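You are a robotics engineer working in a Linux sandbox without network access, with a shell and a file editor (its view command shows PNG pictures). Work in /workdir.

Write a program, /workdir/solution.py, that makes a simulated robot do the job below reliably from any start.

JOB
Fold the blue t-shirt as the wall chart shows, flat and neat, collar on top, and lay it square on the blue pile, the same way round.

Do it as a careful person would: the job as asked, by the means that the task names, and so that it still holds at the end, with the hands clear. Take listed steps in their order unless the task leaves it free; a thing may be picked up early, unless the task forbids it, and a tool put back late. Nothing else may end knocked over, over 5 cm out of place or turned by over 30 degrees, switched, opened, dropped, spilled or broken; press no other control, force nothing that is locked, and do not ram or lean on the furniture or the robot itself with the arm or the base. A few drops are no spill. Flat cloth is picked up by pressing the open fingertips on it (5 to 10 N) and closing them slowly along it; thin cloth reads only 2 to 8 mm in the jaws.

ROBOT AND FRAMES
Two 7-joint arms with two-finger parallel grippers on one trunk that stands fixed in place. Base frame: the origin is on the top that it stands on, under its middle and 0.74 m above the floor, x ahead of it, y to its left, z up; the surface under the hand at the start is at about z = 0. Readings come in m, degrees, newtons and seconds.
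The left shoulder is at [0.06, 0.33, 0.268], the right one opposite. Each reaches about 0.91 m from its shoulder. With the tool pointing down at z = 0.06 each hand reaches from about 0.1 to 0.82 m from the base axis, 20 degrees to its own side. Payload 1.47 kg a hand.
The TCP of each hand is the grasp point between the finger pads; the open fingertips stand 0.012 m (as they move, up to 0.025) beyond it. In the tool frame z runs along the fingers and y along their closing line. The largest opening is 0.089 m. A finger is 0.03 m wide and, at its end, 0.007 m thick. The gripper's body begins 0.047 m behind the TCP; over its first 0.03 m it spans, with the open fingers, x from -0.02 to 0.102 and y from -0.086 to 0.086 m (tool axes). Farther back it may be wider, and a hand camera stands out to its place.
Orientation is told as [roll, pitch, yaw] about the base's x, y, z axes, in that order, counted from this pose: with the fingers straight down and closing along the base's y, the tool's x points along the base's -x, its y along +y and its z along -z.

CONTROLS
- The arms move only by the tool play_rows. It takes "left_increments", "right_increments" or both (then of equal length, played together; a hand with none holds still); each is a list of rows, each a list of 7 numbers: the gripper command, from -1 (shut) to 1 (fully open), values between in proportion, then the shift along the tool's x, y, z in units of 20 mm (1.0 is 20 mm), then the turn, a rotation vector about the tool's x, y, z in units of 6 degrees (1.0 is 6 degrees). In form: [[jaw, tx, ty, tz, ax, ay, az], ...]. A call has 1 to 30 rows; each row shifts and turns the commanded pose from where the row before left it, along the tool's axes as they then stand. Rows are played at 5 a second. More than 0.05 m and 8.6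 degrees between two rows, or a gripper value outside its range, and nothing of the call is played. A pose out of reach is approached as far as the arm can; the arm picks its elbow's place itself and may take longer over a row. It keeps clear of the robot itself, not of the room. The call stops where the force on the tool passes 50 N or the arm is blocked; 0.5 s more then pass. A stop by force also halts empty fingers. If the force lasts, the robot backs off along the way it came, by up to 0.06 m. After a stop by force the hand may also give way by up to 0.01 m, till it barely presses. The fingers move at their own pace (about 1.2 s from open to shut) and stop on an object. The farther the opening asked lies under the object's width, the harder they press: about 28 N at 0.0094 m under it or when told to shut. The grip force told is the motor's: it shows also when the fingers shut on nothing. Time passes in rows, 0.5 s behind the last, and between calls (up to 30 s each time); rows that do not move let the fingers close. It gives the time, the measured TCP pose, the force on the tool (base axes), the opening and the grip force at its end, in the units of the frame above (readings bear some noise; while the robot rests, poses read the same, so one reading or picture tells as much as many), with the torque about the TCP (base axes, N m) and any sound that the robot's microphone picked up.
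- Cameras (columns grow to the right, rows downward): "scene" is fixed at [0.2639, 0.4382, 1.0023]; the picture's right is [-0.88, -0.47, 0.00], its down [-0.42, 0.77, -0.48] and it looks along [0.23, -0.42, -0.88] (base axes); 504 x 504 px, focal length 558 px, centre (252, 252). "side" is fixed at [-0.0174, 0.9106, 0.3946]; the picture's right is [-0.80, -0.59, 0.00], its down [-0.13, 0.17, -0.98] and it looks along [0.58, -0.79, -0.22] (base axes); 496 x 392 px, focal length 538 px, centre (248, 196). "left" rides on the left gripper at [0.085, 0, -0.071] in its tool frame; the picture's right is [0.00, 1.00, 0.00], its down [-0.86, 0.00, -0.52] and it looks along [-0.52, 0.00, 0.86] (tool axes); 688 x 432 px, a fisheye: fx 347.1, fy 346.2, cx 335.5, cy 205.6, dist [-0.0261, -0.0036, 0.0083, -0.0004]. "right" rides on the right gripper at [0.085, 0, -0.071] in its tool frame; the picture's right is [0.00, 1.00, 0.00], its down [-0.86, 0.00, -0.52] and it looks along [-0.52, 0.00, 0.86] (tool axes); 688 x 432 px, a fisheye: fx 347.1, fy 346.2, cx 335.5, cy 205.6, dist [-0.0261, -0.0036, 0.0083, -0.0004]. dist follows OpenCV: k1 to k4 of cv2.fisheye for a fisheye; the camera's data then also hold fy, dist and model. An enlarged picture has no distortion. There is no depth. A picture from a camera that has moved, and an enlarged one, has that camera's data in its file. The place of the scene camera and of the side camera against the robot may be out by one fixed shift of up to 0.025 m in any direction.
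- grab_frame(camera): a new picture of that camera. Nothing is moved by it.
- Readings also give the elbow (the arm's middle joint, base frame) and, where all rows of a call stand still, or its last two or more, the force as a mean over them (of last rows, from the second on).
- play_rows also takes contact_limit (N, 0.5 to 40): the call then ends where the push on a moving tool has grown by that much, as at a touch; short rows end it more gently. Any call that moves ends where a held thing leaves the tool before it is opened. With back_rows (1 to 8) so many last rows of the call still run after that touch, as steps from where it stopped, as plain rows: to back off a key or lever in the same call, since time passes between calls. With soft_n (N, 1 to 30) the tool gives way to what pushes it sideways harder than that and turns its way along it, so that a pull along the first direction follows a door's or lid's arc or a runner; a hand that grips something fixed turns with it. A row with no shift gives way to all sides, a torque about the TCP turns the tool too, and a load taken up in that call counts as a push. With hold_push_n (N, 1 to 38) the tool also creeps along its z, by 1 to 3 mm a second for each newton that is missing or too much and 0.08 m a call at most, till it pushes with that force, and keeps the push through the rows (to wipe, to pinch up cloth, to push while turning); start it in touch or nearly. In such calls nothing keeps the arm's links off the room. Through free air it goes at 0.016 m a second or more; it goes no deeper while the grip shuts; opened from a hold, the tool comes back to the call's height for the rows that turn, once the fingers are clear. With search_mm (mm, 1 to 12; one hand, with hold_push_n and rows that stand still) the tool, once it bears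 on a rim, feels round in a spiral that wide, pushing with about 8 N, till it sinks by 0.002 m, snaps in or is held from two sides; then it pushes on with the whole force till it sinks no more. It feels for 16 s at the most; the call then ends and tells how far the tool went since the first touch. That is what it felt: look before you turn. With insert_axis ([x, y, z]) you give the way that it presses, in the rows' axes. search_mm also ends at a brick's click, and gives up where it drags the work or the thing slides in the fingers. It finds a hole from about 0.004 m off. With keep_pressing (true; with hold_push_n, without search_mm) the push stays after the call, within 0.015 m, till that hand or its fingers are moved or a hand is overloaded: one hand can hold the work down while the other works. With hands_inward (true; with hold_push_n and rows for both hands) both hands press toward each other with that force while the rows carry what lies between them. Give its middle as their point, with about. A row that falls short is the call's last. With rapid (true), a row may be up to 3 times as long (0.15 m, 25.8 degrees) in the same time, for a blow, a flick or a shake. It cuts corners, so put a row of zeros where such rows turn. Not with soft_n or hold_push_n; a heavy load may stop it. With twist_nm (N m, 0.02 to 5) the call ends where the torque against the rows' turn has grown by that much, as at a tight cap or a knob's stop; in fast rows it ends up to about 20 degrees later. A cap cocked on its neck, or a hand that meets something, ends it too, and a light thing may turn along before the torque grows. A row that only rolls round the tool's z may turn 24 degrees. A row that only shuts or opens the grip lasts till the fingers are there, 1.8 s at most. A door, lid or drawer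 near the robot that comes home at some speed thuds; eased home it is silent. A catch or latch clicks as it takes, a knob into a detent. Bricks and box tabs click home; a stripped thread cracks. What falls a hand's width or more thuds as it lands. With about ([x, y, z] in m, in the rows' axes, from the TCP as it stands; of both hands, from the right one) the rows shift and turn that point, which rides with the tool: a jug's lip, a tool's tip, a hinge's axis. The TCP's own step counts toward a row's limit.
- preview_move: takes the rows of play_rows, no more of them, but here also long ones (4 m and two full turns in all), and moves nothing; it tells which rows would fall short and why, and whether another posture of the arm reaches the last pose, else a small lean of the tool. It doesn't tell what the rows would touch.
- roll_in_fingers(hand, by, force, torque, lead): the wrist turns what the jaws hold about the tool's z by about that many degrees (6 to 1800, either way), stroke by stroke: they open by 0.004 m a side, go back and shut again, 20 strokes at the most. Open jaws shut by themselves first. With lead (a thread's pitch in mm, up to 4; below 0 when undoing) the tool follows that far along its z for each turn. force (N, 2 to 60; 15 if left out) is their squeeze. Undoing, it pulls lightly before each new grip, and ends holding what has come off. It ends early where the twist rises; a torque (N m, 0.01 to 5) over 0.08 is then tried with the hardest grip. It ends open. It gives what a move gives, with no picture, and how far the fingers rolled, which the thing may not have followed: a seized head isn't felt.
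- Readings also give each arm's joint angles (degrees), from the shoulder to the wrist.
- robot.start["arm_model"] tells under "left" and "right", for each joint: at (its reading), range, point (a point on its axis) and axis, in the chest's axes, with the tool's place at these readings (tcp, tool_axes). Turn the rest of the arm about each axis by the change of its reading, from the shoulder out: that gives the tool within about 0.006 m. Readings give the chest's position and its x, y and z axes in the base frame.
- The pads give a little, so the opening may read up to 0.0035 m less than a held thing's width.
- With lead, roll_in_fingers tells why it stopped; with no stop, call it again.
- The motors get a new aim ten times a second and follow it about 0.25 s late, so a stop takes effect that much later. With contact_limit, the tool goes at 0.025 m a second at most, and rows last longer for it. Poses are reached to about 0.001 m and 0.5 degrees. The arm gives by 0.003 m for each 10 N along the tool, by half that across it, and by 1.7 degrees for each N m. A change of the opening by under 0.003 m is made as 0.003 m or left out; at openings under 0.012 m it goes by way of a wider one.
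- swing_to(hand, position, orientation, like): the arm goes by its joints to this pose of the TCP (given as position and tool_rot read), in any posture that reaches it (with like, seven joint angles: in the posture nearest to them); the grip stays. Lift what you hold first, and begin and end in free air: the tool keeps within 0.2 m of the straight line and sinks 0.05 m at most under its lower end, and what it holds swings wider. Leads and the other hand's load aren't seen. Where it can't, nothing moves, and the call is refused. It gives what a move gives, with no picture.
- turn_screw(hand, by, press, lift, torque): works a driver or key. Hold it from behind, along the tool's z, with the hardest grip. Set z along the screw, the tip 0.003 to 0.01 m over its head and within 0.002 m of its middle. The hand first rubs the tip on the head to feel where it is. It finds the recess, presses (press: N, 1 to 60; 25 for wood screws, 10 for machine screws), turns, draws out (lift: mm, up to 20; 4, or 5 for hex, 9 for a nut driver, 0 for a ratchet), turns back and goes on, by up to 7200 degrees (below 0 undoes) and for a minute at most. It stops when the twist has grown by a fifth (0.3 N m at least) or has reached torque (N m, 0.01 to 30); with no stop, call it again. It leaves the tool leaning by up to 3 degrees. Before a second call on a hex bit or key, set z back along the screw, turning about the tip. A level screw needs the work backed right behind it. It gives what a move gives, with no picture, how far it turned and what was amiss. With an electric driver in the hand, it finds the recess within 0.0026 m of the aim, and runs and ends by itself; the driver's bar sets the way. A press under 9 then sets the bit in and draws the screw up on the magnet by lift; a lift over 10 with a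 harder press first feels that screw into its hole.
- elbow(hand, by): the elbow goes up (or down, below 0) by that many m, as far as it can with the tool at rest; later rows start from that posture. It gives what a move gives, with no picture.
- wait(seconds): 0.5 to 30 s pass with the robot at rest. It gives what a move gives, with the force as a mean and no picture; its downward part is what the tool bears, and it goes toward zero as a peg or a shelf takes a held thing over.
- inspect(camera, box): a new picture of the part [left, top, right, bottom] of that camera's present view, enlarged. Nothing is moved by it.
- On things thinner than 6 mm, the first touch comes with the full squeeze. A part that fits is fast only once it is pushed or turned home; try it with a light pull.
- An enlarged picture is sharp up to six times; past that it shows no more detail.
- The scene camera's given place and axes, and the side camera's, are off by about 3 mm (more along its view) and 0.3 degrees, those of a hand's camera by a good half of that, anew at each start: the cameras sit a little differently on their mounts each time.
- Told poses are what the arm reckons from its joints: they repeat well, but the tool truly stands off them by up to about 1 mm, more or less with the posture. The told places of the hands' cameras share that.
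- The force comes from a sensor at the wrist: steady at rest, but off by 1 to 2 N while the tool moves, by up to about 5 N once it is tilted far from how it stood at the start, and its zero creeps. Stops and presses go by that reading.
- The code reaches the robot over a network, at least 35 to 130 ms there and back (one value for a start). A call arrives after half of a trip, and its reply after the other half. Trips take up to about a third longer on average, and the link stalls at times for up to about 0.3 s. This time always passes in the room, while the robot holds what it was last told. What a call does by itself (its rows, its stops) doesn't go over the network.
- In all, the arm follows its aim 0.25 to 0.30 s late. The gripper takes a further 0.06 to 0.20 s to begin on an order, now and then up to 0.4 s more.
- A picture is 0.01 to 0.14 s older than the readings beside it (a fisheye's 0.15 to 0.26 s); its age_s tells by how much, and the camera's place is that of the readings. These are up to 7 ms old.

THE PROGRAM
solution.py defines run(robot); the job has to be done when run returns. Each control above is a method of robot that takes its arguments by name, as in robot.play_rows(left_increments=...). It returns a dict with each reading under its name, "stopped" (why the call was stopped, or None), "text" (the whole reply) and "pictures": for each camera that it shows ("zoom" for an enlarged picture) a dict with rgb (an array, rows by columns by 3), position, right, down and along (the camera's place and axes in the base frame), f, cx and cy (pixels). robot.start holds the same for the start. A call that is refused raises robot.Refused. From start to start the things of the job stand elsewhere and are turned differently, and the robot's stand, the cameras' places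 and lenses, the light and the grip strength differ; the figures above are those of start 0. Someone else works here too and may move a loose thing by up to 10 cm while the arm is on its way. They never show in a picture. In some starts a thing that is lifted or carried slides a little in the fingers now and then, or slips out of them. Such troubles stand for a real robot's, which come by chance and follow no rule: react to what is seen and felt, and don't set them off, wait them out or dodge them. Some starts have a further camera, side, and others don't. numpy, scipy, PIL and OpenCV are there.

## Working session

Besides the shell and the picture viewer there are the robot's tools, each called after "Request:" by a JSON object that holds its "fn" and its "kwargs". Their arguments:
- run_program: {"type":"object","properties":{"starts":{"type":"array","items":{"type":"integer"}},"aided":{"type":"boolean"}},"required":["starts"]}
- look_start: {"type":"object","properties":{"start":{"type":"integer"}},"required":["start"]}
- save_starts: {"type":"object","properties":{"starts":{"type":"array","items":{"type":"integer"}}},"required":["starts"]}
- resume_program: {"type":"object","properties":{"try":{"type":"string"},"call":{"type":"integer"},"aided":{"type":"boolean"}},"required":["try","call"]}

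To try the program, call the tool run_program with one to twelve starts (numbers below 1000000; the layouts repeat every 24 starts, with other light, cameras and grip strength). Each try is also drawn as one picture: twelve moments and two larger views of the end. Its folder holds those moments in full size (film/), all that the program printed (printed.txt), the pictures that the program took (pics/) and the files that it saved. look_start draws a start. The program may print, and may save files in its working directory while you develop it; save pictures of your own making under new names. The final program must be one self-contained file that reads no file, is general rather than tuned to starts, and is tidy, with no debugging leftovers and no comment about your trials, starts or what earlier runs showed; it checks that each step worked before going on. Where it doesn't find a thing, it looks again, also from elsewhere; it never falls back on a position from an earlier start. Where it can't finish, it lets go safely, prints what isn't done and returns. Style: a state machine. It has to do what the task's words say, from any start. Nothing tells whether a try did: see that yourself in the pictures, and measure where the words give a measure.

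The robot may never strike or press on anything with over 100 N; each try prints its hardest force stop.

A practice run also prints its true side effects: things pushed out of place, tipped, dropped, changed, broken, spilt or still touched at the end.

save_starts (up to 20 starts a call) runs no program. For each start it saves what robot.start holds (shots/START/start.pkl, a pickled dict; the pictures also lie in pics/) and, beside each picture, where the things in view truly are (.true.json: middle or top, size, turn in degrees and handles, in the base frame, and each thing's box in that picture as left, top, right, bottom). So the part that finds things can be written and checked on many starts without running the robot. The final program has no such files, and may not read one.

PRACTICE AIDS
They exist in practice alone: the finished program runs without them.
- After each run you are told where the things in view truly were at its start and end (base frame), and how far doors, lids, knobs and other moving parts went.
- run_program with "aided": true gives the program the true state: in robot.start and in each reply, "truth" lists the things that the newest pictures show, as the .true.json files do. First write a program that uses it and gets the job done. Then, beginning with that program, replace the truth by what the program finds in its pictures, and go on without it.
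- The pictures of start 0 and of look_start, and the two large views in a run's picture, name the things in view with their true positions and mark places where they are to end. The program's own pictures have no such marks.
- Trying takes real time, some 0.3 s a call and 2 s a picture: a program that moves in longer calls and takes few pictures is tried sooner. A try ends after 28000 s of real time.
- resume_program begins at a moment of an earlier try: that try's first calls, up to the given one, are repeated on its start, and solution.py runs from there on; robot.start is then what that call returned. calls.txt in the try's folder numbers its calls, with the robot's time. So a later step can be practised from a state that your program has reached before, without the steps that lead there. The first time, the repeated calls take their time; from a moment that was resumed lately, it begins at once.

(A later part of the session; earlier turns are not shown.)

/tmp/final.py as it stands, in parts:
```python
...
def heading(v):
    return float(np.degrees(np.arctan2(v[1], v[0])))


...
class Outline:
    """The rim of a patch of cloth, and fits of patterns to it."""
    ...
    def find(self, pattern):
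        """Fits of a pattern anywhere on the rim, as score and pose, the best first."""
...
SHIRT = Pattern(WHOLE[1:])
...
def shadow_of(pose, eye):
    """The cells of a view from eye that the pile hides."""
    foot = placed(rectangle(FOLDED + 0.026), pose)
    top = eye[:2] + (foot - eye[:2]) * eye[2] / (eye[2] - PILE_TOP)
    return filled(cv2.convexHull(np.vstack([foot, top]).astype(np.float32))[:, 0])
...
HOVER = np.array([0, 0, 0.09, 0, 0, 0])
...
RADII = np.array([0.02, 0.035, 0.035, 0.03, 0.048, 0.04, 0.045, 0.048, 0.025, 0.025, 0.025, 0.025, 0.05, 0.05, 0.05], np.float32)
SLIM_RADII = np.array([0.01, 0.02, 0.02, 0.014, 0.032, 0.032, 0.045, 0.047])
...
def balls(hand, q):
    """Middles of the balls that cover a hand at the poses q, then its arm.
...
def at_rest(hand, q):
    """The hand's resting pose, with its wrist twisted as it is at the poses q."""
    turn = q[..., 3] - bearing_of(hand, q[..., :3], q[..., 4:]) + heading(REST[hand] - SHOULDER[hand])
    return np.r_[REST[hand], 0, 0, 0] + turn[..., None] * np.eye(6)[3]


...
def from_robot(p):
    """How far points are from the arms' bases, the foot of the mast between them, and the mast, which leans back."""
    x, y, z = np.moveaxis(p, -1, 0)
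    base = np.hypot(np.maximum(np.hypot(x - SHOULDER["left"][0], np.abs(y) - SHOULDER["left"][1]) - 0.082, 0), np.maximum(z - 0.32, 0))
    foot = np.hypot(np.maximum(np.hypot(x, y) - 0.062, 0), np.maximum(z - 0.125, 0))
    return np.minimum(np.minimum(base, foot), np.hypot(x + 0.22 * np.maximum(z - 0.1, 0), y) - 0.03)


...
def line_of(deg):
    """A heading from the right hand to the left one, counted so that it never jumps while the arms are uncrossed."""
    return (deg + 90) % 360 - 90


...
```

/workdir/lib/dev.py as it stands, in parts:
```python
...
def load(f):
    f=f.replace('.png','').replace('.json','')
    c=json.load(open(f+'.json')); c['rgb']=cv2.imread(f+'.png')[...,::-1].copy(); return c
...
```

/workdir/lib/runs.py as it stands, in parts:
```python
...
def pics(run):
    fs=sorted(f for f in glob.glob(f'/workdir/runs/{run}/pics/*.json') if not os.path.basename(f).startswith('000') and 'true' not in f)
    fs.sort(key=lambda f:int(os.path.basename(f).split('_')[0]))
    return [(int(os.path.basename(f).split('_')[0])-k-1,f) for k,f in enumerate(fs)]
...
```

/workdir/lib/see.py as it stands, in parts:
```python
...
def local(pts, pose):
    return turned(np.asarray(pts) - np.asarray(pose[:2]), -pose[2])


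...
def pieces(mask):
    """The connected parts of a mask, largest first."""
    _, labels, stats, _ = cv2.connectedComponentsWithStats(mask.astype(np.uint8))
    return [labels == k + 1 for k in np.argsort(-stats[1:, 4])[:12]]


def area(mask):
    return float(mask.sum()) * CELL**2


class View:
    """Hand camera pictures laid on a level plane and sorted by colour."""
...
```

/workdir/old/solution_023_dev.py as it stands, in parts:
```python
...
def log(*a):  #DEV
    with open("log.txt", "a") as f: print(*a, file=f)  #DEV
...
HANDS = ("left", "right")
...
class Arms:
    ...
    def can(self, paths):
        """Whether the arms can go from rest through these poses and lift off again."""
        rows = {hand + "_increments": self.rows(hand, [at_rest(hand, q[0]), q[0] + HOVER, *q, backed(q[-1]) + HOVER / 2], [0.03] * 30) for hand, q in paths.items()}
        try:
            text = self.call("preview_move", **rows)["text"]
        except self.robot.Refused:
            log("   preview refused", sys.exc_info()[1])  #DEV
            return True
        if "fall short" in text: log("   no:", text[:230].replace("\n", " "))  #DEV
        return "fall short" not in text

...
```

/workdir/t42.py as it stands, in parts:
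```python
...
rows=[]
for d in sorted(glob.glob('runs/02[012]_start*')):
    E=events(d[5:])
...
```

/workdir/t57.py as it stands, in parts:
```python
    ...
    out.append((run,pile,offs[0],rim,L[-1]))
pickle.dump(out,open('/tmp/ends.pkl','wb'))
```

View /workdir/v/a.png

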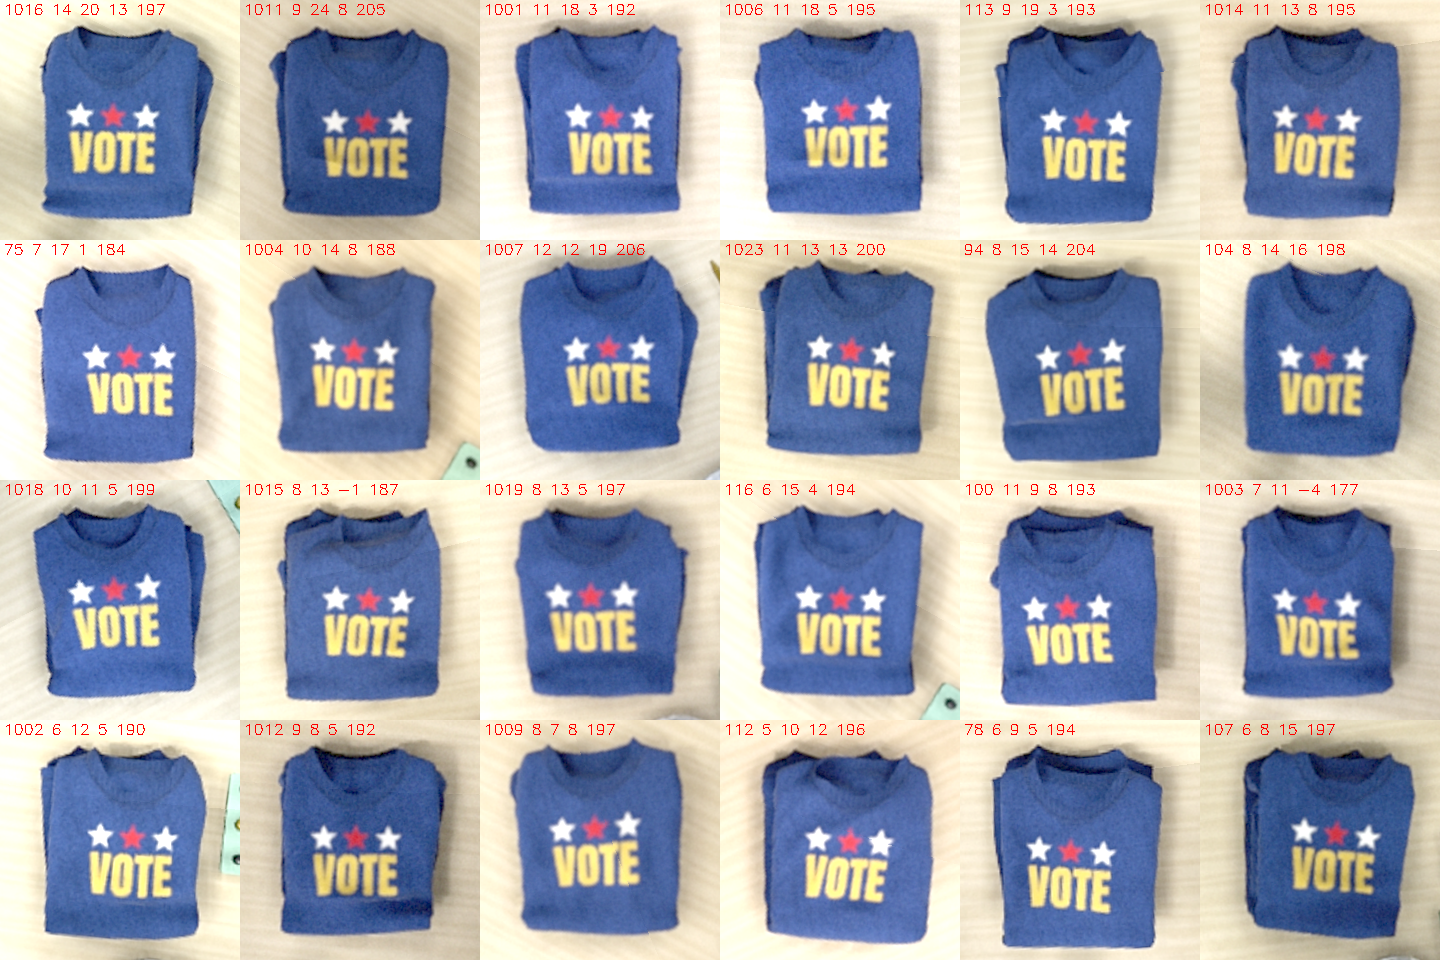

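```bash
cd /workdir; cat lib/mock.py lib/dev.py; cat fz.py
```

```text
"""kinematic mock: perfect arms, synthetic pictures; scripted shirt shapes"""
import numpy as np, cv2, json, sys, importlib.util
from scipy.spatial.transform import Rotation as Rot
from lib import dev as D
class Mock:
    class Refused(Exception): pass
    def __init__(s, n, shapes):
        s.start=D.start(n); s.start['truth']=D.truth(n); s.shapes=shapes; s.k=-1; s.t=0; s.n=n
        s.p={h:np.array(s.start[h+'_position'],float) for h in D.HANDS}
        s.R={h:Rot.from_euler('xyz',s.start[h+'_tool_rot'],degrees=True).as_matrix()@np.diag([-1.,1,-1]) for h in D.HANDS}
        s.j7={h:s.start[h+'_joint angles'][6] for h in D.HANDS}; s.w={h:.0888 for h in D.HANDS}
        v=D.View(D.survey(n)[:2]); s.bg=v.rgb.copy(); s.bare=np.median(v.rgb[v.bare],0)
        if len(D.survey(n))>2: r=D.View(D.survey(n)[2:]); m=(D.GRID[...,1]<-0.28)&r.seen; s.bg[m]=np.clip(r.rgb[m]*s.bare/np.median(r.rgb[r.bare],0),0,255); s.bg[m&r.bare]=s.bare
        else: s.bg[(D.GRID[...,1]<-0.4)&(D.GRID[...,0]<0.5)]=s.bare
        s.bg[v.bare&~D.grown(v.cloth,.01)]=s.bare
        s.sv=D.survey(n)
        T=[t for t in D.truth(n) if t['name']=='blue t-shirt'][0]; s.heap=D.length(D.GRID-T['centre'][:2])[...,0]<0.135
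        s.dropped=[]
    def tw(s,h):
        R=s.R[h]; lean=D.unit(R[:2,2])*np.degrees(np.arctan2(np.hypot(*R[:2,2]),-R[2,2])); return D.heading(D.leaned(R[:,0],-lean))-D.heading(s.p[h]-0.25*R[:,2]-D.SHOULDER[h])
    def rep(s):
        r={'time':s.t,'stopped':None,'text':''}
        for h in D.HANDS:
            r[h+'_position']=s.p[h].tolist(); r[h+'_tool_rot']=Rot.from_matrix(s.R[h]@np.diag([-1.,1,-1])).as_euler('xyz',degrees=True).tolist()
            r[h+'_opening']=max(s.w[h],.003); r[h+'_joint angles']=[20,-44,0,124,0,99,s.j7[h]]; r[h+'_wrist_force']=[0,0,0]
        return r
    def play_rows(s,**kw):
        n=set(); opened=[]
        for h in D.HANDS:
            rows=kw.get(h+'_increments')
            if rows is None: continue
            json.dumps(rows); n.add(len(rows)); assert 1<=len(rows)<=30
            for r in rows:
                r=np.array(r); assert -1<=r[0]<=1 and np.linalg.norm(r[1:4])*.02<=.05,r
                assert np.linalg.norm(r[4:])*6<=(24 if not r[1:6].any() else 8.6),r
                a=s.tw(h); s.p[h]=s.p[h]+s.R[h]@r[1:4]*.02; s.R[h]=s.R[h]@Rot.from_rotvec(r[4:]*6,degrees=True).as_matrix()
                s.j7[h]+=D.SIDE[h]*D.wrap(s.tw(h)-a)
                pass
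                w=(r[0]+1)/2*.0888
                if s.w[h]<.001<w: opened.append(h)
                s.w[h]=w
        assert len(n)==1; s.t+=n.pop()*.2+.6
        if opened: s.k+=1; s.dropped=[s.p[h][:2].copy() for h in opened]
        return s.rep()
    def swing_to(s,hand,position,orientation,like):
        json.dumps([position,orientation,like]); assert abs(like[6])<175,like
        s.p[hand]=np.array(position); s.R[hand]=Rot.from_euler('xyz',orientation,degrees=True).as_matrix()@np.diag([-1.,1,-1]); s.j7[hand]=like[6]; s.t+=3; return s.rep()
    def preview_move(s,**kw):
        json.dumps(kw); assert len({len(v) for v in kw.values()})==1
        return {'stopped':None,'text':'every row is in reach','pictures':{}}
    def grab_frame(s,camera):
        if camera=='side': raise s.Refused()
        h=camera; c=dict(s.sv[0]); R=s.R[h]; c.update(position=s.p[h]+R@[.085,0,-.071],right=R@[0,1,0],down=R@[-.856,0,-.517],along=R@[-.517,0,.856])
        top=s.bg.copy()
        if s.k>=0:
            top[s.heap]=s.bare; top[D.filled(s.shapes(s))]=(25,35,90)
        u,v=np.meshgrid(np.arange(688.),np.arange(432.)); x=(u-c['cx'])/c['f']; y=(v-c['cy'])/c['fy']; rd=np.hypot(x,y); th=rd.copy()
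        for _ in range(4): th=rd/np.polyval([*c['dist'][::-1],1],th**2)
        d=np.stack([x*np.sin(th)/(rd+1e-9),y*np.sin(th)/(rd+1e-9),np.cos(th)],-1)@np.array([c['right'],c['down'],c['along']])
        P=c['position']+d*(-c['position'][2]/np.minimum(d[...,2:],-1e-3)); ij=((P[...,:2]-D.ORIGIN)/D.CELL).astype(np.float32)
        c['rgb']=cv2.remap(top.astype(np.uint8),ij[...,1],ij[...,0],cv2.INTER_LINEAR)
        return dict(s.rep(),pictures={h:c})
def program():
    spec=importlib.util.spec_from_file_location('sol','/workdir/solution.py'); m=importlib.util.module_from_spec(spec); spec.loader.exec_module(m); return m
import json,pickle,sys,glob,os
for _f in ('head','see','shirt','pile','kin','moves','arms'): exec(open(f'/workdir/lib/{_f}.py').read())
from lib.mont import mont
def load(f):
    f=f.replace('.png','').replace('.json','')
    c=json.load(open(f+'.json')); c['rgb']=cv2.imread(f+'.png')[...,::-1].copy(); return c
def start(s): return pickle.load(open(f'/workdir/shots/{s}/start.pkl','rb'))
def truth(s): return json.load(open(f'/workdir/shots/{s}/pics/000_scene.true.json'))['things']
def show(im,box=(0.0,0.85,-0.5,0.7),k=1.0,marks=(),text=None):
    """grid image -> display (up=+x,left=+y), bgr"""
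    i0,j0=cell(np.array([box[0],box[2]])); i1,j1=cell(np.array([box[1],box[3]]))
    o=cv2.resize(np.ascontiguousarray(np.clip(im,0,255).astype(np.uint8)[i0:i1,j0:j1][::-1,::-1,::-1]),None,fx=k,fy=k,interpolation=cv2.INTER_CUBIC if k>=1 else cv2.INTER_AREA)
    for pts,col in marks:
        for p in np.atleast_2d(pts):
            cv2.circle(o,(int(((j1-1)-(p[1]-ORIGIN[1])/CELL+.5)*k),int(((i1-1)-(p[0]-ORIGIN[0])/CELL+.5)*k)),(0 if k<1.2 else 1) if np.ndim(pts)>1 else 3,col,-1)
    for n,t in enumerate((text or '').split('\n')): cv2.putText(o,t,(3,14+15*n),0,0.45,(0,0,255),1)
    return o
SURVEYS=[0,1,2,4,6,8,11,16,19,20,21,22]
REAL={n%24:f'020_start{n}' for n in (72,73,74,75,78,80,81,83,85,88,91,94)}; REAL.update({4:'018_start52',5:'018_start53',7:'018_start55',12:'018_start60',14:'018_start62'}); REAL.update({n%24:f'021_start{n}' for n in (97,112,104,107,116,117,100,106,111,113)})
def survey(s):
    if s in REAL: return [load(f) for f in sorted((f for f in glob.glob(f'/workdir/runs/{REAL[s]}/pics/*.json') if not os.path.basename(f).startswith('000') and 'true' not in f),key=lambda f:int(os.path.basename(f).split('_')[0]))[:4]]
    if s not in SURVEYS: return [load(f) for f in looks(f'008_start{s}')[0]]
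    return [load(f'/workdir/runs/007_start{s}/pics/{n}') for n in ('005_left','008_left','006_right','009_right')]
import re,ast
def looks(run):
    fs=sorted(glob.glob(f'/workdir/runs/{run}/pics/*_left.json')+glob.glob(f'/workdir/runs/{run}/pics/*_right.json'))
    hi=[f for f in fs if not os.path.basename(f).startswith('000') and json.load(open(f))['position'][2]>0.4]
    return [(hi[i],hi[i+1]) for i in range(0,len(hi)-1,2)]
def looklines(run):
    out=[]
    for l in open(f'/workdir/runs/{run}/log.txt'):
        if l.startswith('LOOK'):
            m=re.search(r'(\[\[.*\]\]) (\[.*\]) (\S+) (\S+)',l)
            out.append((np.array(ast.literal_eval(m[1])),np.array(ast.literal_eval(m[2])),float(m[3])) if m else None)
    return out
def bright(rgb,g=0.6): return 255*(np.clip(rgb,0,255)/255)**g
import sys,re,glob,numpy as np
for d in sorted(glob.glob(f'runs/{sys.argv[1]}_start*')):
    prev=False; L=open(d+'/log.txt').readlines()
    for i,l in enumerate(L):
        if l[0]!='#': continue
        F=[np.array(x.split(','),float) for x in re.findall(r'F\[([^\]]*)\]',l)]
        bad=max(np.hypot(*f[:2]) for f in F)>12 or re.search('force|block',l) or (i+1<len(L) and re.match(r'\s+short 0\.(0[2-9]|[1-9])',L[i+1]))
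        if bad and not prev:
            o=l+(L[i+1] if 'short' in L[i+1] else '')
            o=re.sub(r'\[\d+s t=[\d.]+\] ','',o); o=re.sub(r'array\(|\)','',re.sub(' +',' ',o)).replace('[ ','[').replace(' ]',']').replace('\n',' ').replace('., ',' ')
            o=re.sub(r'stopped in row (\d+) \((\w+) hand: the (\w+)[^|]*',r'STOP\1 \2 \3 ',o)
            print(d.split('start')[1],re.sub(r'\b0\.(\d)',r'.\1',o))
        prev=bool(bad)
```

```bash
cd /workdir; cat > t59.py <<'E'
# offline replay of a try without a log: the dev build decides again from the recorded pictures
import sys,os,importlib.util
from lib.mock import *
from lib.runs import *
run=sys.argv[1]; s=int(run.split('start')[1]); fail=[int(a) for a in sys.argv[2:]]
spec=importlib.util.spec_from_file_location('sol','/workdir/old/solution_023_dev.py'); P=importlib.util.module_from_spec(spec); spec.loader.exec_module(P)
F=[f for c,f in pics(run)]; C=[l.split() for l in open(f'/workdir/runs/{run}/calls.txt')]
segs=[[]]; last=0
for c in C:
    segs[-1].append((c[3],float(c[1])-last,int(c[0]))); last=float(c[1])
    if c[3]=='grab_frame': segs.append([])
class Replay(Mock):
    def __init__(m,n): super().__init__(n,None); m.g=0; m.q=0; m.mine=[]
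    def grab_frame(m,camera):
        real=segs[m.g]
        if any(n=='preview_move' for n,_,_ in real):
            P.log('REAL',m.g//2,'#',real[0][2],[round(d,1) for n,d,_ in real if n=='play_rows']); P.log('MINE',m.g//2,'#',real[0][2],m.mine)
        f=F[m.g]; assert camera in f,(camera,f); m.g+=1; m.q=0; m.mine=[]
        return dict(m.rep(),pictures={camera:load(f)})
    def preview_move(m,**kw):
        m.q+=1; return {'stopped':None,'text':'fall short' if m.q<sum(n=='preview_move' for n,_,_ in segs[m.g]) else 'ok'}
    def play_rows(m,**kw):
        t=m.t; r=super().play_rows(**kw); m.mine.append(round(m.t-t,1))
        for h in HANDS:
            if r[h+'_opening']<0.004: r[h+'_opening']=0.007
        if m.g//2 in fail and m.q and len(m.mine)==2: r['stopped']='stopped (right hand)'
        return r
d=f'/tmp/rep{s}'; os.makedirs(d,exist_ok=True); os.chdir(d)
if os.path.exists('log.txt'): os.remove('log.txt')
try: P.run(Replay(s%24))
except Exception as e: print('ended',repr(e))
E
export OMP_NUM_THREADS=1; (python3 t59.py 023_start1015 & python3 t59.py 023_start1019 8; wait); for s in 1015 1019; do echo == $s; grep -E '^(REAL|MINE|RELAY|STRING|FOLD|DRAW|TURN|MISHAP)' /tmp/rep$s/log.txt | sed 's/  */ /g; s/\.0,/,/g; s/\.0\]/]/g' | cut -c1-260 | head -$([ $s = 1015 ] && echo 60 || echo 22); done
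```

```text
== 1015
STRING left [0.294 0.064] [ 0.38 0.45 -90. ] 0.041
REAL 3 # 18 [1.2, 2.6, 1, 2.2, 4, 4.8, 1.2, 1.3, 2.5, 1.8]
MINE 3 # 18 [1.2, 2.4, 1, 2.2, 4, 4.8, 0.8, 1.2, 2.4, 1.8]
RELAY side* [0.385 0.429] [0.481 0.104] [ 0.363 0.073 95.835] -0.063 expect (array([ 0.54, 0.23, -170. ]), np.False_) turns [[106, 0, 0], [6, 0, 0]] [[106, 0, 0], [6, 0, 0]]
REAL 4 # 34 [1.1, 4, 1.2, 2.3, 5.6, 4.9, 1.3, 1.6, 3.4, 1.8]
MINE 4 # 34 [1, 3.2, 1, 2.2, 4.8, 4, 0.8, 1.4, 2.6, 1.8]
RELAY top [0.432 0.288] [0.536 0.089] [ 0.42 0.29 270. ] -0.101 expect (array([ 0.257, -0.014, 67.947]), np.False_) turns [[-62, 0, 0], [-0, -17, 4]] [[-62, 0, 0], [0, 24, 27]]
REAL 5 # 51 [1.1, 4, 2, 2.2, 4.7, 4, 0.8, 1.6, 3.7, 1.9]
MINE 5 # 51 [1, 3.2, 1, 2.2, 4.6, 4, 0.8, 1.4, 3.8, 1.8]
RELAY top [0.642 0.281] [0.367 0.047] [ 0.4 0.29 260. ] 0.003 expect (array([ 0.387, -0.029, 80.086]), np.False_) turns [[-140, 0, 0], [-10, -27, 1]] [[40, 0, 0], [170, 16, 18]]
REAL 6 # 67 [1.6, 4, 1, 2.4, 6, 3.6, 1.4, 1.5, 3.7, 1.8]
MINE 6 # 67 [1.6, 3.2, 1, 2.2, 5.2, 3.6, 0.8, 1.4, 3.6, 1.8]
RELAY top [0.28 0.139] [0.599 0.255] [ 0.56 0.11 170. ] -0.051 expect (array([ 0.272, 0.206, -11.124]), np.True_) turns [[20, 0, 0], [-100, 0, 0]] [[200, 24, 9], [80, 0, 0]]
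REAL 7 # 86 [1.4, 4.6, 1, 2.5, 4.6, 3.6, 2.2, 2.2, 3.4, 2]
MINE 7 # 86 [1.4, 3.8, 1, 2.2, 4.6, 3.6, 0.8, 1.4, 2.6, 1.8]
RELAY side* [0.434 0.314] [0.289 0.113] [ 0.375 0.364 267.641] -0.069 expect (array([ 0.6 , 0.21, -170. ]), np.False_) turns [[54, 0, 0], [-2, 0, 0]] [[54, 0, 0], [-2, 1, 6]]
REAL 8 # 107 [1.3, 3.1, 1.1, 2.8, 4.8, 4.6, 1.5, 1.6, 3.8, 1.8]
MINE 8 # 107 [1.2, 3, 1, 2.2, 4.8, 4.6, 0.8, 1.4, 3.8, 1.8]
RELAY top [0.231 0.362] [ 0.348 -0.043] [ 0.58 0.13 180. ] -0.047 expect (array([0.271, 0.114, 1.184]), np.True_) turns [[16, -16, -5], [0, 0, 0]] [[106, 0, 0], [90, 0, 0]]
REAL 9 # 123 [1.2, 2.8, 1, 2.2, 3.4, 3.8, 1.4, 1.4, 2.7, 2]
MINE 9 # 123 [1.2, 2.6, 1, 2.2, 3.4, 3.6, 0.8, 1.4, 2.6, 2]
RELAY side* [ 0.581 -0.087] [ 0.286 -0.003] [ 0.626 0.165 174.018] -0.003 expect (array([ 0.48, -0.03, 100. ]), np.False_) turns [[-16, 0, 0], [84, 0, 0]] [[-16, 0, 0], [84, 0, 0]]
REAL 10 # 141 [1.4, 4.2, 1.3, 2.2, 6.2, 4.7, 1.4, 1.6, 3.2, 1.9]
MINE 10 # 141 [1.4, 3.4, 1, 2.2, 5.4, 4.6, 0.8, 1.4, 3, 1.8]
RELAY hem* [ 0.36 -0.037] [0.612 0.013] [ 0.559 0.196 190.229] -0.009 expect (array([ 0.58, 0.21, -170. ]), np.False_) turns [[11, 0, 0], [-80, 0, 0]] [[11, 0, 0], [-80, 0, 0]]
REAL 11 # 158 [1.2, 4, 1.8, 2.2, 5.2, 4.3, 1.4, 1.4, 3.2, 1.8]
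MINE 11 # 158 [1.2, 3.2, 1, 2.2, 5.2, 4.2, 0.8, 1.4, 3, 1.8]
FOLD side -1 -0.005 [[8, 0, 0], [8, 0, 0]] [[8, 0, 0], [8, 0, 0]]
REAL 12 # 175 [1.2, 4.6, 1.8, 2.2, 2.1, 1.3, 1.6, 2.8, 1.8]
MINE 12 # 175 [1.2, 3.8, 1, 2.2, 2, 0.8, 1.4, 2.8, 1.8]
FOLD side 1 0.012 [[8, 0, 0], [8, 0, 0]] [[8, 0, 0], [8, 0, 0]]
REAL 13 # 191 [1.2, 3.8, 1.2, 2.3, 2.2, 1.3, 1.5, 2.9, 1.8]
MINE 13 # 191 [1.2, 3, 1, 2.2, 2.2, 0.8, 1.4, 2.8, 1.8]
FOLD hem [0.44 0.166] [0.022 0.068] [ 0.022 -0.063] 0.443 -0.001
REAL 14 # 206 [1.2, 4.2, 1.9, 2.2, 4.2, 2.1, 1.5, 2.6, 1.8]
MINE 14 # 206 [1.2, 3.4, 1, 2.2, 4, 0.8, 1.4, 2.6, 1.8]
TURN [ 0.566 0.208 -170.516] [ 0.311 -0.187 -12.193]
REAL 16 # 229 [1.4, 3.1, 1.1, 2.4, 6.7, 1.3, 1.2, 2.7, 1.9]
MINE 16 # 229 [1.4, 3, 1, 2.2, 6.6, 0.8, 1.2, 2.6, 1.8]
== 1019
STRING left [0.351 0.135] [ 0.32 0.37 -80. ] 0.041
REAL 3 # 18 [1.2, 2.4, 1, 2.2, 4.8, 4.8, 1.4, 1.2, 2.2, 1.8]
MINE 3 # 18 [1.2, 2.4, 1, 2.2, 4.6, 4.8, 0.8, 1.2, 2.2, 1.8]
RELAY spread [ 0.326 -0.074] [0.309 0.357] [ 0.28 0.21 270. ] 0.016
REAL 4 # 34 [1.2, 2.5, 1, 2.2, 4.8, 3.8, 1.4, 1.4, 3.4, 1.8]
MINE 4 # 34 [1.2, 2.4, 1, 2.2, 4.8, 3.8, 0.8, 1.4, 3.2, 1.8]
STRING left [ 0.275 -0.009] [ 0.32 0.37 -80. ] 0.041
REAL 5 # 52 [1.9, 2.8, 1, 2.2, 4.6, 4.8, 1.4, 1.2, 2.2, 1.8]
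MINE 5 # 52 [1.8, 2.6, 1, 2.2, 4.6, 4.8, 0.8, 1.2, 2.2, 1.8]
RELAY spread [ 0.404 -0.063] [0.328 0.36 ] [ 0.32 -0.03 120. ] 0.012
REAL 6 # 69 [1.2, 2.7, 1.1, 2.4, 4.7, 3.6, 1.4, 1.4, 2.4, 1.8]
MINE 6 # 69 [1.2, 2.6, 1, 2.2, 4.6, 3.6, 0.8, 1.4, 2.4, 1.8]
RELAY hem* [0.28 0.259] [0.059 0.097] [ 0.243 -0.029 71.527] -0.01 expect (array([ 0.24, -0.05, 70. ]), np.False_) turns [[6, -8, -1], [87, -15, -2]] [[36, -8, -6], [162, 0, 0]]
REAL 7 # 87 [1.6, 4.2, 1, 2.2, 5.7, 5.5, 1.4, 1.4, 2.4, 1.8]
MINE 7 # 87 [1.6, 3.4, 1, 2.2, 5.6, 4.4, 0.8, 1.4, 2.4, 1.8]
RELAY hem* [ 0.377 -0.074] [0.12 0.008] [ 0.263 -0.091 79.886] -0.034 expect (array([ 0.26, -0.11, 80. ]), np.False_) turns [[-168, 0, 0], [20, -3, 1]] [[12, -11, -3], [187, 0, 0]]
MISHAP ('right', array([ 0.121, 0.003, 0.006, 12.429, -11.374, -2.507]))
REAL 8 # 104 [1.4, 2.6, 1.2, 1.2, 2.2, 1.8]
MINE 8 # 104 [1.4, 3, 0.8, 1.2, 2.6, 1.8]
RELAY side* [0.185 0.33 ] [0.121 0.007] [ 0.419 0.096 183.591] -0.055 expect (array([ 0.3 , -0.11, 100. ]), np.False_) turns [[-11, -30, 6], [4, 0, 0]] [[-11, -13, 3], [4, 0, 0]]
REAL 9 # 118 [1.4, 3, 1, 2.2, 4.6, 4.8, 1.2, 1.2, 2.4, 1.8]
MINE 9 # 118 [1.4, 2.8, 1, 2.2, 4.4, 4.4, 0.8, 1.2, 2.2, 1.8]
```

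```bash
cd /workdir; cat > t60.py <<'E'
from lib.runs import *
hem=[]; cross=[]
for d in sorted(glob.glob('runs/02[012]_start*')):
    if d.endswith('1010'): continue
    L=open(d+'/log.txt').readlines()
    for i,l in enumerate(L):
        if not l.startswith(('FOLD','RELAY','DRAW','TURN')): continue
        calls=[]
        for m in L[i+1:]:
            if m.startswith(('LOOK','END')) : break
            if m[0]=='#' and 'poise' not in m and 'pictures' not in m: calls.append(m)
        def parse(m):
            g=re.findall(r'\| [lr] \[([^\]]*)\] \[([^\]]*)\] F\[([^\]]*)\] w([\d.]+)',m)
            return [(np.array(a.split(),float),np.array(b.split(),float),np.array(c.split(','),float)) for a,b,c,w in g]
        if l.startswith('FOLD hem'):
            c=[m for m in calls if 'carry' in m or 'let_go' in m][:2]
            hem.append(f"{d.split('start')[1]}:"+'/'.join(str(int(max(np.linalg.norm(h[2]) for h in parse(m)))) for m in c))
        worst=None; stop=[m for m in calls if re.search('force|block',m)]
        for m in calls:
            a,b=parse(m)
            if max(a[0][2],b[0][2])<0.3:
                ln=line_of(heading(a[0]-b[0])); x=min(ln,180-ln); F=max(np.hypot(*a[2][:2]),np.hypot(*b[2][:2]))
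                if worst is None or x<worst[0]: worst=(x,ln,np.linalg.norm(a[0]-b[0]),a[0][:2],b[0][:2],a[1][0],b[1][0])
        Fm=max(max(np.hypot(*h[2][:2]) for h in parse(m)) for m in calls) if calls else 0
        if stop or (worst and worst[0]<-8): cross.append((worst[0] if worst else 99,d.split('start')[1],l.split()[:2],worst,Fm,re.sub(r'^.*?\] ','',stop[0])[:75] if stop else ''))
print(' '.join(hem))
print(len(cross))
for x,s,n,w,F,st in sorted(cross,key=lambda c:c[0]):
    if st or F>9: print(s,n[0],n[1][:5],w and (int(w[1]),round(float(w[2]),2),np.round(w[3],2),np.round(w[4],2),int(w[5]),int(w[6])),int(F),st)
print('quiet',[int(c[0]) for c in sorted(cross,key=lambda c:c[0]) if not c[5] and c[4]<=9])
E
OMP_NUM_THREADS=1 python3 t60.py | sed 's/array//g'
```

```text
72:2/4 74:3/3 75:2/2 78:1/0 80:2/1 81:0/0 83:2/3 85:2/3 91:4/5 94:1/3 100:2/4 104:1/1 107:6/13 111:1/1 112:1/1 113:0/0 116:2/3 117:1/3 136:3/4 1000:2/4 1001:2/4 1002:2/2 1003:1/1 1004:3/0 1005:4/4 1006:0/0 1007:2/4 1008:1/1 1009:0/0 1011:1/1
79
74 RELAY hem* (220, 0.27, ([0.11, 0.11]), ([0.31, 0.28]), 39, 39) 1 transfer/carry stopped in row 9 (left hand): the arm was blocked (forearm o
97 RELAY top (218, 0.18, ([0.14, 0.11]), ([0.28, 0.22]), 37, 128) 36 
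73 RELAY side (216, 0.32, ([ 0.22, -0.05]), ([0.48, 0.14]), 32, -58) 6 transfer/let_go stopped in row 1 (left hand): the arm was blocked (hand on 
121 RELAY sprea (212, 0.39, ([ 0.15, -0.04]), ([0.47, 0.16]), 32, 122) 46 transfer/carry stopped in row 27 (left hand): the arm was blocked (forearm 
121 RELAY top (204, 0.28, ([0.22, 0.01]), ([0.48, 0.12]), 24, -66) 23 transfer/let_go stopped in row 1 (left hand): the force on the tool passed 
121 RELAY side* (-15, 0.3, ([0.5 , 0.13]), ([0.21, 0.21]), -13, -13) 1 transfer/let_go stopped in row 1 (left hand): the arm was blocked (forearm 
1007 FOLD side (195, 0.24, ([ 0.3 , -0.05]), ([0.54, 0.01]), 6, 6) 2 transfer/take stopped in row 12 (right hand): the force on the tool passed 
88 RELAY top (179, 0.36, ([0.07, 0.08]), ([0.43, 0.08]), -1, 89) 1 transfer/carry stopped in row 21 (left hand): the arm was blocked (forearm 
121 RELAY side* (170, 0.32, ([0.14, 0.15]), ([0.46, 0.1 ]), -10, 170) 1 transfer/carry stopped in row 24 (left hand): the arm was blocked (forearm 
1009 RELAY top (15, 0.16, ([0.49, 0.15]), ([0.34, 0.11]), -73, -74) 2 transfer/let_go stopped in row 1 (left hand): the arm was blocked (arm near
78 FOLD hem (18, 0.17, ([0.43, 0.42]), ([0.27, 0.37]), 18, 18) 2 transfer/let_go stopped in row 4 (left hand): the arm was blocked (arm near
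74 RELAY side* (22, 0.29, ([0.34, 0.3 ]), ([0.07, 0.19]), -67, -66) 2 transfer/let_go stopped in row 1 (left hand): the arm was blocked (forearm 
73 RELAY side* (153, 0.33, ([0.24, 0.28]), ([0.54, 0.14]), 60, 150) 1 transfer/take stopped in row 14 (right hand): the force on the tool passed 
88 RELAY top (29, 0.4, ([0.34, 0.36]), ([-0.  ,  0.16]), -60, 30) 1 transfer/let_go stopped in row 3 (left hand): the arm was blocked (arm near
73 RELAY side (49, 0.34, ([0.54, 0.13]), ([ 0.32, -0.13]), -41, -41) 2 transfer/let_go stopped in row 3 (left hand): the arm was blocked (hand on 
quiet [-40, -37, -37, -37, -36, -36, -36, -35, -34, -31, -29, -29, -28, -26, -23, -23, -22, -21, -21, -21, -20, -18, -18, -18, -17, -17, -17, -16, -16, -15, -15, -15, -14, -14, -14, -14, -14, -14, -14, -14, -14, -13, -13, -12, -12, -11, -11, -11, -10, -10, -10, -9, -9, -9, -9, -9, -9, -9, -9, -8, -8, -8, -8, -8]
```

```bash
cd /workdir; grep -B4 -A2 "force on the tool" runs/022_start1007/log.txt | sed 's/  */ /g' | cut -c1-420; cat > t61.py <<'E'
from lib.runs import *
def look(name,L,R):
    L,R=np.array(L,float),np.array(R,float)
    print(name)
    for t in np.r_[np.arange(0.4,1.01,0.1),1.5,2]:
        b=[]
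        for h,q in (('left',L),('right',R)):
            a=at_rest(h,q); p=a+(q+HOVER-a)*t if t<=1 else q+HOVER*(2-t)
            b.append(balls(h,p))
        D=np.linalg.norm(b[0][:,None]-b[1],axis=-1)-RADII[:,None]-RADII; i,j=np.unravel_index(D.argmin(),D.shape)
        m=[(from_robot(x[:8])-SLIM_RADII) for x in b]
        print(f'  {t:.1f} arms {D.min():.3f} L{i} R{j}  robot L {m[0].min():.3f}@{m[0].argmin()} R {m[1].min():.3f}@{m[1].argmin()}')
look('1019',[0.377,-0.074,0.003,-168,0,0],[0.121,0.003,0.006,12.4,-11.4,-2.5])
E
OMP_NUM_THREADS=1 python3 t61.py; ls runs/023_start1019/film; sed -n 103,112p runs/023_start1019/calls.txt
```

```text
 no: left hand would fall short: row 5 (row 5: the arm would meet the other arm; short by 0.012 m and 0.0 degrees; another posture of the arm reaches the last pose)
 no: left hand would fall short: row 2, 3, 4 (row 2: the arm would meet the other arm; short by 0.076 m and 2.0 degrees; another posture of the arm reaches the last pose) right hand would fall short: row 2 (row 2: the arm would meet th
 no: left hand would fall short: row 2, 3, 4 (row 2: the arm would meet the other arm; short by 0.074 m and 2.0 degrees; another posture of the arm reaches the last pose) right hand would fall short: row 2 (row 2: the arm would meet th
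FOLD side 1 -0.017 [[6.0, 0.0, 0.0], [6.0, 0.0, 0.0]] [[6.0, 0.0, 0.0], [6.0, 0.0, 0.0]]
#146 [1871s t=294.2] transfer/take stopped in row 12 (right hand): the force on the tool passed its limit at 50 N (the readin | l [ 0.301 -0.049 0.068] [ 6 -1 1] F[0.8, 1.9, -2.5] w39.7 | r [0.538 0.013 0.074] [6 0 0] F[0.1, 0.2, -0.1] w39.7 [22, 11, 36, 130, -9, 43, 70] [24, 31, 13, 97, -8, 53, 35]
 short 0.0487 [array([ 22., 11., 36., 130., -9., 43., 70.]), array([24., 31., 13., 97., -8., 53., 35.])]
MISHAP ('right', array([0.542, 0.012, 0.003, 6.209, 0. , 0. ]))
1019
  0.4 arms 0.112 L3 R2  robot L 0.196@1 R 0.125@1
  0.5 arms 0.060 L3 R2  robot L 0.222@1 R 0.129@1
  0.6 arms 0.020 L3 R2  robot L 0.237@7 R 0.140@1
  0.7 arms 0.003 L3 R3  robot L 0.241@3 R 0.136@0
  0.8 arms -0.038 L3 R3  robot L 0.235@3 R 0.102@0
  0.9 arms 0.014 L3 R3  robot L 0.235@3 R 0.072@0
  1.0 arms 0.054 L8 R6  robot L 0.238@3 R 0.052@0
  1.5 arms 0.058 L8 R6  robot L 0.233@3 R 0.052@0
  2.0 arms 0.062 L8 R6  robot L 0.232@3 R 0.050@4
00_0s.png
01_51s.png
02_78s.png
03_105s.png
04_135s.png
05_172s.png
06_232s.png
07_289s.png
08_360s.png
09_449s.png
10_555s.png
11_677s.png
103 222.7 s grab_frame
104 224.1 s play_rows
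105 227.9 s preview_move
106 231.8 s swing_to
107 233.3 s swing_to
108 235.9 s play_rows
109 237.1 s play_rows
110 238.3 s play_rows
111 240.5 s play_rows
112 244.1 s swing_to
```

```bash
cd /workdir; cat >> t61.py <<'E'
look('1007',[0.30,-0.052,0.003,6,0,0],[0.542,0.012,0.003,6.2,0,0])
E
OMP_NUM_THREADS=1 python3 t61.py | tail -10; cat > t62.py <<'E'
# fine-sampled arm-to-arm and trunk clearance of the moves that were really made
from lib.runs import *
def parse(m):
    g=re.findall(r'\| [lr] \[([^\]]*)\] \[([^\]]*)\] F\[([^\]]*)\] w([\d.]+)',m)
    return [(np.r_[np.array(a.split(),float),np.array(b.split(),float)],np.array(c.split(','),float)) for a,b,c,w in g]
rows=[]
for d in sorted(glob.glob('runs/02[012]_start*')):
    if d.endswith('1010'): continue
    L=[l for l in open(d+'/log.txt') if l[0]=='#']
    for a,b in zip(L,L[1:]):
        name=b.split()[3]
        if 'poise' in name or 'carry' in name: continue
        A,B=parse(a),parse(b)
        if max(np.linalg.norm((x[0]-y[0])[:3]) for x,y in zip(A,B))<0.12: continue
        if 'take' in name: B=[(y[0]+HOVER*0.75,y[1]) for y in B]
        t=np.linspace(0,1,19)[:,None]
        c=[balls(h,x[0]+(y[0]-x[0])*t) for h,x,y in zip(HANDS,A,B)]
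        D=(np.linalg.norm(c[0][:,:,None]-c[1][:,None],axis=-1)-RADII[:,None]-RADII).min((1,2))
        T=np.min([(from_robot(x[:,:8])-SLIM_RADII).min(-1) for x in c],0)
        st=re.search(r'stopped[^|]*',b)
        rows.append((D.min(),D[::6].min(),T.min(),T[::6].min(),d.split('start')[1],b.split()[0],name,st[0][:70] if st else ''))
print(len(rows))
for r in sorted(rows)[:22]: print(np.round(r[:4],3),*r[4:])
print()
for r in sorted(rows,key=lambda r:r[2])[:6]: print(np.round(r[:4],3),*r[4:])
print()
for r in rows:
    if r[-1] and 'left the' not in r[-1]: print(np.round(r[:4],3),*r[4:])
E
OMP_NUM_THREADS=1 python3 t62.py
```

```text
1007
  0.4 arms 0.141 L1 R2  robot L 0.168@2 R 0.267@1
  0.5 arms 0.109 L1 R2  robot L 0.187@2 R 0.278@7
  0.6 arms 0.092 L1 R2  robot L 0.205@7 R 0.291@7
  0.7 arms 0.062 L3 R2  robot L 0.207@7 R 0.310@7
  0.8 arms 0.052 L3 R2  robot L 0.216@7 R 0.332@7
  0.9 arms 0.059 L6 R8  robot L 0.225@2 R 0.359@7
  1.0 arms 0.036 L6 R9  robot L 0.221@2 R 0.389@7
  1.5 arms 0.044 L6 R9  robot L 0.213@4 R 0.386@7
  2.0 arms 0.053 L6 R9  robot L 0.203@7 R 0.386@7
2003
[-0.026 -0.026  0.091  0.091] 121 #79 pictures/rest 
[-0.016 -0.016  0.067  0.067] 88 #242 pictures/rest 
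[-0.006 -0.006  0.017  0.017] 83 #361 pictures/rest 
[-0.003 -0.003  0.011  0.011] 113 #125 pictures/rest 
[-0.002  0.     0.066  0.066] 97 #81 pictures/rest 
[-0.001 -0.001  0.142  0.143] 116 #142 pictures/rest 
[-0.     0.037  0.097  0.097] 1007 #185 pictures/rest 
[0.001 0.001 0.011 0.011] 113 #122 transfer/take 
[0.001 0.009 0.061 0.061] 97 #74 transfer/take 
[0.003 0.003 0.071 0.071] 136 #148 transfer/take 
[0.003 0.036 0.077 0.077] 1007 #108 transfer/take 
[0.004 0.004 0.039 0.039] 1004 #137 transfer/take 
[0.006 0.006 0.027 0.03 ] 112 #62 pictures/rest 
[0.006 0.016 0.06  0.06 ] 107 #247 transfer/take 
[0.007 0.007 0.031 0.031] 91 #257 transfer/take 
[0.007 0.01  0.089 0.089] 74 #225 pictures/rest 
[0.008 0.008 0.072 0.073] 78 #303 pictures/rest 
[0.01  0.01  0.057 0.057] 1000 #344 transfer/take 
[0.01  0.039 0.027 0.027] 94 #113 pictures/rest 
[0.01  0.01  0.017 0.017] 1007 #129 transfer/take 
[0.011 0.011 0.147 0.154] 113 #89 transfer/take 
[0.011 0.011 0.024 0.024] 75 #134 transfer/take 

[0.044 0.044 0.003 0.003] 113 #79 pictures/rest 
[0.048 0.048 0.003 0.003] 121 #292 pictures/rest 
[0.038 0.038 0.004 0.004] 88 #183 pictures/rest 
[0.27  0.273 0.005 0.005] 121 #492 transfer/take 
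[0.236 0.237 0.005 0.005] 112 #100 pictures/rest 
[0.197 0.197 0.009 0.009] 121 #172 pictures/rest 

[0.134 0.135 0.068 0.068] 73 #320 transfer/take stopped in row 14 (right hand): the force on the tool passed its limit
[0.023 0.023 0.155 0.155] 1007 #146 transfer/take stopped in row 12 (right hand): the force on the tool passed its limit
```

```bash
cd /workdir; cat > t63.py <<'E'
from lib.runs import *
import pickle
ims=[]; R=[]
for run,pile,off,rim,fs in pickle.load(open('/tmp/ends.pkl','rb')):
    P=[f for c,f in pics(run)]; L=[P[i:i+2] for i in range(0,len(P),2)]; strip=None
    for fs in L[-3:2:-1]:
        if 'right' in fs[0]: continue
        v=View([load(f) for f in fs],0.003); m=pieces(ndimage.binary_opening(v.cloth&~shadow_of(pile,np.array(load(fs[-1])['position']))))[0]
        if area(m)<0.125: continue
        o=Outline(m); score,pose=o.find(SHIRT)[0]
        q=local(o.pts,pose); tips=[q[np.argmax(q@[1,s*0.2])] for s in (1,-1)]
        if min(np.abs(q[(q[:,0]<0.1)][:,1].max()),np.abs(q[(q[:,0]<0.1)][:,1].min()))<0.135 or score<0.62: continue
        R.append(((tips[0][1]+tips[1][1])/2,tips[0][1]-tips[1][1],tips[0][0],tips[1][0],score,run[9:],off[1])); break
for r in sorted(R,key=lambda r:-abs(r[0])): print(r[5],*np.round(np.array(r[:4])*1000).astype(int),round(r[4],2),'print y',round(r[6]*1000),end=' | ')
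E
OMP_NUM_THREADS=1 python3 t63.py; grep JUDGE /tmp/rep1015/log.txt | tail -1
```

```text
112 21 71 434 430 0.66 print y -8 | 1000 13 81 434 429 0.78 print y -2 | 1007 12 101 434 436 0.66 print y -12 | 107 -12 124 431 418 0.82 print y -17 | 1009 12 79 431 426 0.68 print y 1 | 1015 11 91 439 438 0.62 print y -9 | 78 -9 107 431 426 0.79 print y 10 | 85 8 94 435 437 0.83 print y -1 | 1017 -7 102 430 431 0.75 print y -14 | 91 7 81 440 436 0.76 print y -3 | 1006 7 105 428 429 0.83 print y -11 | 72 4 95 436 432 0.81 print y 8 | 1008 -4 105 430 428 0.93 print y -4 | 1021 4 102 430 432 0.75 print y 1 | 136 -3 105 432 425 0.75 print y 9 | 75 3 93 429 429 0.79 print y -16 | 1020 -3 107 435 436 0.74 print y -1 | 1022 2 99 435 437 0.75 print y -8 | 1011 2 97 435 436 0.82 print y -9 | 1002 -2 103 434 430 0.79 print y -14 | 1019 2 97 434 438 0.72 print y 5 | 1003 -2 110 431 436 0.74 print y 1 | 117 2 94 430 433 0.77 print y -11 | 1018 2 108 434 436 0.78 print y 0 | 113 2 101 434 435 0.81 print y -7 | 1004 2 108 432 434 0.77 print y 5 | 1023 -2 105 435 436 0.81 print y -11 | 1016 -2 103 433 429 0.84 print y 6 | 104 -2 99 430 426 0.8 print y -4 | 1001 -1 103 432 432 0.78 print y -14 | 100 1 83 428 426 0.72 print y 9 | 1005 -1 105 433 432 0.83 print y 6 | 94 -1 103 435 429 0.69 print y -6 | 1013 -1 106 425 432 0.76 print y -11 | 1014 -1 102 436 435 0.74 print y 4 | 74 -1 96 434 433 0.84 print y -7 | 81 0 90 439 436 0.82 print y 2 | 1012 0 100 434 430 0.75 print y 3 | 116 0 101 435 432 0.78 print y -1 | 111 0 108 433 433 0.76 print y -20 | JUDGE 0.62 [   0.581    0.192 -171.527] down True 0 parts [0.97 0.89 0.87 0.73] hems [0.001 0.153] [ 0.005 -0.144] sleeves [0.338 0.215] [ 0.378 -0.176]
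```

```bash
cd /workdir; export OMP_NUM_THREADS=1; python3 t59.py 023_start1016 & grep -h "^PACKET" runs/02[012]_*/log.txt | sed 's/.*\] \[\([^]]*\)\] out/\1 out/' | awk '{printf "%s ",$2}'; echo; grep -h "^CHECK (0,)" runs/02[012]_*/log.txt | sed 's/.*moved \[[^]]*\] \[\([^]]*\)\].*/\1/' | awk '{printf "%s ",$2}'; echo; wait; grep -E '^(REAL|MINE|RELAY|STRING|FOLD|DRAW|TURN|MISHAP|PACKET|   way)' /tmp/rep1016/log.txt | grep -v "^REAL\|^MINE" | sed 's/  */ /g' | cut -c1-170 | tail -12; grep "^#" /tmp/rep1016/log.txt | tail -16 | head -9 | sed 's/  */ /g' | cut -c1-200
```

```text
0.179 0.177 0.181 0.181 0.178 0.184 0.184 0.186 0.182 0.182 0.184 0.177 0.184 0.182 0.184 0.183 0.183 0.186 0.183 0.184 0.182 0.176 0.175 0.182 0.189 0.184 0.188 0.178 0.173 0.174 0.178 0.182 0.183 0.183 0.179 0.187 0.188 0.176 0.18 0.18 0.188 0.186 
0.172 0.172 0.175 0.169 0.172 0.177 0.171 0.169 0.173 0.178 0.177 0.175 0.172 0.181 0.176 0.177 0.169 0.175 0.18 0.182 0.184 0.17 0.18 0.174 0.169 0.172 0.172 0.174 0.177 0.172 0.178 0.175 0.169 0.169 0.175 0.175 
PACKET [ 0.414 0.236 108.437] at [0.245 0. ] [0.215 0.182] out 0.001 fill 0.955
 way -0.033 None
DRAW (-1, 0) [ 0.491 0.005 108.437] [ 0.72 0.03 140. ] -0.112
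PACKET [ 0.539 0.18 140.419] at [0.235 0.001] [0.213 0.181] out 0.001 fill 0.951
 way -0.032 None
DRAW (0, 1) [ 0.727 0.026 140.419] [ 0.64 0.05 140. ] -0.084
PACKET [ 0.444 0.192 138.258] at [0.241 0.017] [0.215 0.177] out 0.002 fill 0.962
 way -0.032 None
DRAW (-1, 0) [ 0.625 0.03 138.258] [ 0.74 0.11 160. ] -0.047
PACKET [ 0.519 0.192 160.177] at [ 0.236 -0.001] [0.212 0.178] out 0.002 fill 0.963
 way 0.02 (np.float64(0.02), [[-110.0, -14.0, -10.0], [-66.0, 2.0, -8.0]], [[-110.0, -5.0, 17.0], [-66.0, -7.0, 11.0]])
TURN [ 0.747 0.11 160.177] [ 0.232 0.019 24.134]
#307 [42s t=557.2] pictures/rest | l [0.27 0.24 0.38] [-1 0 0] F[0, 0, 0] w88.8 | r [ 0.3 -0.24 0.38] [-49 0 0] F[0, 0, 0] w88.8
#308 [42s t=560.2] rest/poise | l [0.27 0.24 0.38] [-1 0 0] F[0, 0, 0] w88.8 | r [ 0.3 -0.24 0.38] [0 0 0] F[0, 0, 0] w88.8 [20, -44, 0, 124, 0, 99, 23] [20, -44, 0, 124, 0, 99, 21]
#310 [42s t=563.2] take/poise | l [0.27 0.24 0.38] [-130 0 0] F[0, 0, 0] w88.8 | r [ 0.3 -0.24 0.38] [0 0 0] F[0, 0, 0] w88.8 [20, -44, 0, 124, 0, 99, -107] [20, -44, 0, 124, 0, 99, 21]
#311 [42s t=566.2] take/poise | l [0.27 0.24 0.38] [-130 0 0] F[0, 0, 0] w88.8 | r [ 0.3 -0.24 0.38] [-130 0 0] F[0, 0, 0] w88.8 [20, -44, 0, 124, 0, 99, -107] [20, -44, 0, 124, 0, 99, 150]
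#312 [42s t=569.4] transfer/take | l [0.536 0.254 0.035] [-110 -14 -10] F[0, 0, 0] w54.0 | r [0.492 0.134 0.035] [-110 -5 17] F[0, 0, 0] w54.0 [20, -44, 0, 124, 0, 99, -107] [20, -44, 0, 124, 0, 99, 1
#313 [42s t=570.4] transfer/take | l [0.536 0.254 0.012] [-110 -14 -10] F[0, 0, 0] w54.0 | r [0.492 0.134 0.012] [-110 -5 17] F[0, 0, 0] w54.0 [20, -44, 0, 124, 0, 99, -107] [20, -44, 0, 124, 0, 99, 1
#314 [42s t=572.6] transfer/take | l [0.51 0.263 0.007] [-110 -14 -10] F[0, 0, 0] w7.0 | r [0.466 0.143 0.007] [-110 -5 17] F[0, 0, 0] w7.0 [20, -44, 0, 124, 0, 99, -108] [20, -44, 0, 124, 0, 99, 153]
#315 [42s t=577.8] transfer/carry | l [0.129 0.045 0.058] [-66 2 -8] F[0, 0, 0] w7.0 | r [ 0.183 -0.075 0.059] [-66 -7 11] F[0, 0, 0] w7.0
#316 [42s t=578.6] transfer/let_go | l [0.122 0.042 0.058] [-66 2 -8] F[0, 0, 0] w22.0 | r [ 0.176 -0.078 0.059] [-66 -7 11] F[0, 0, 0] w22.0
```

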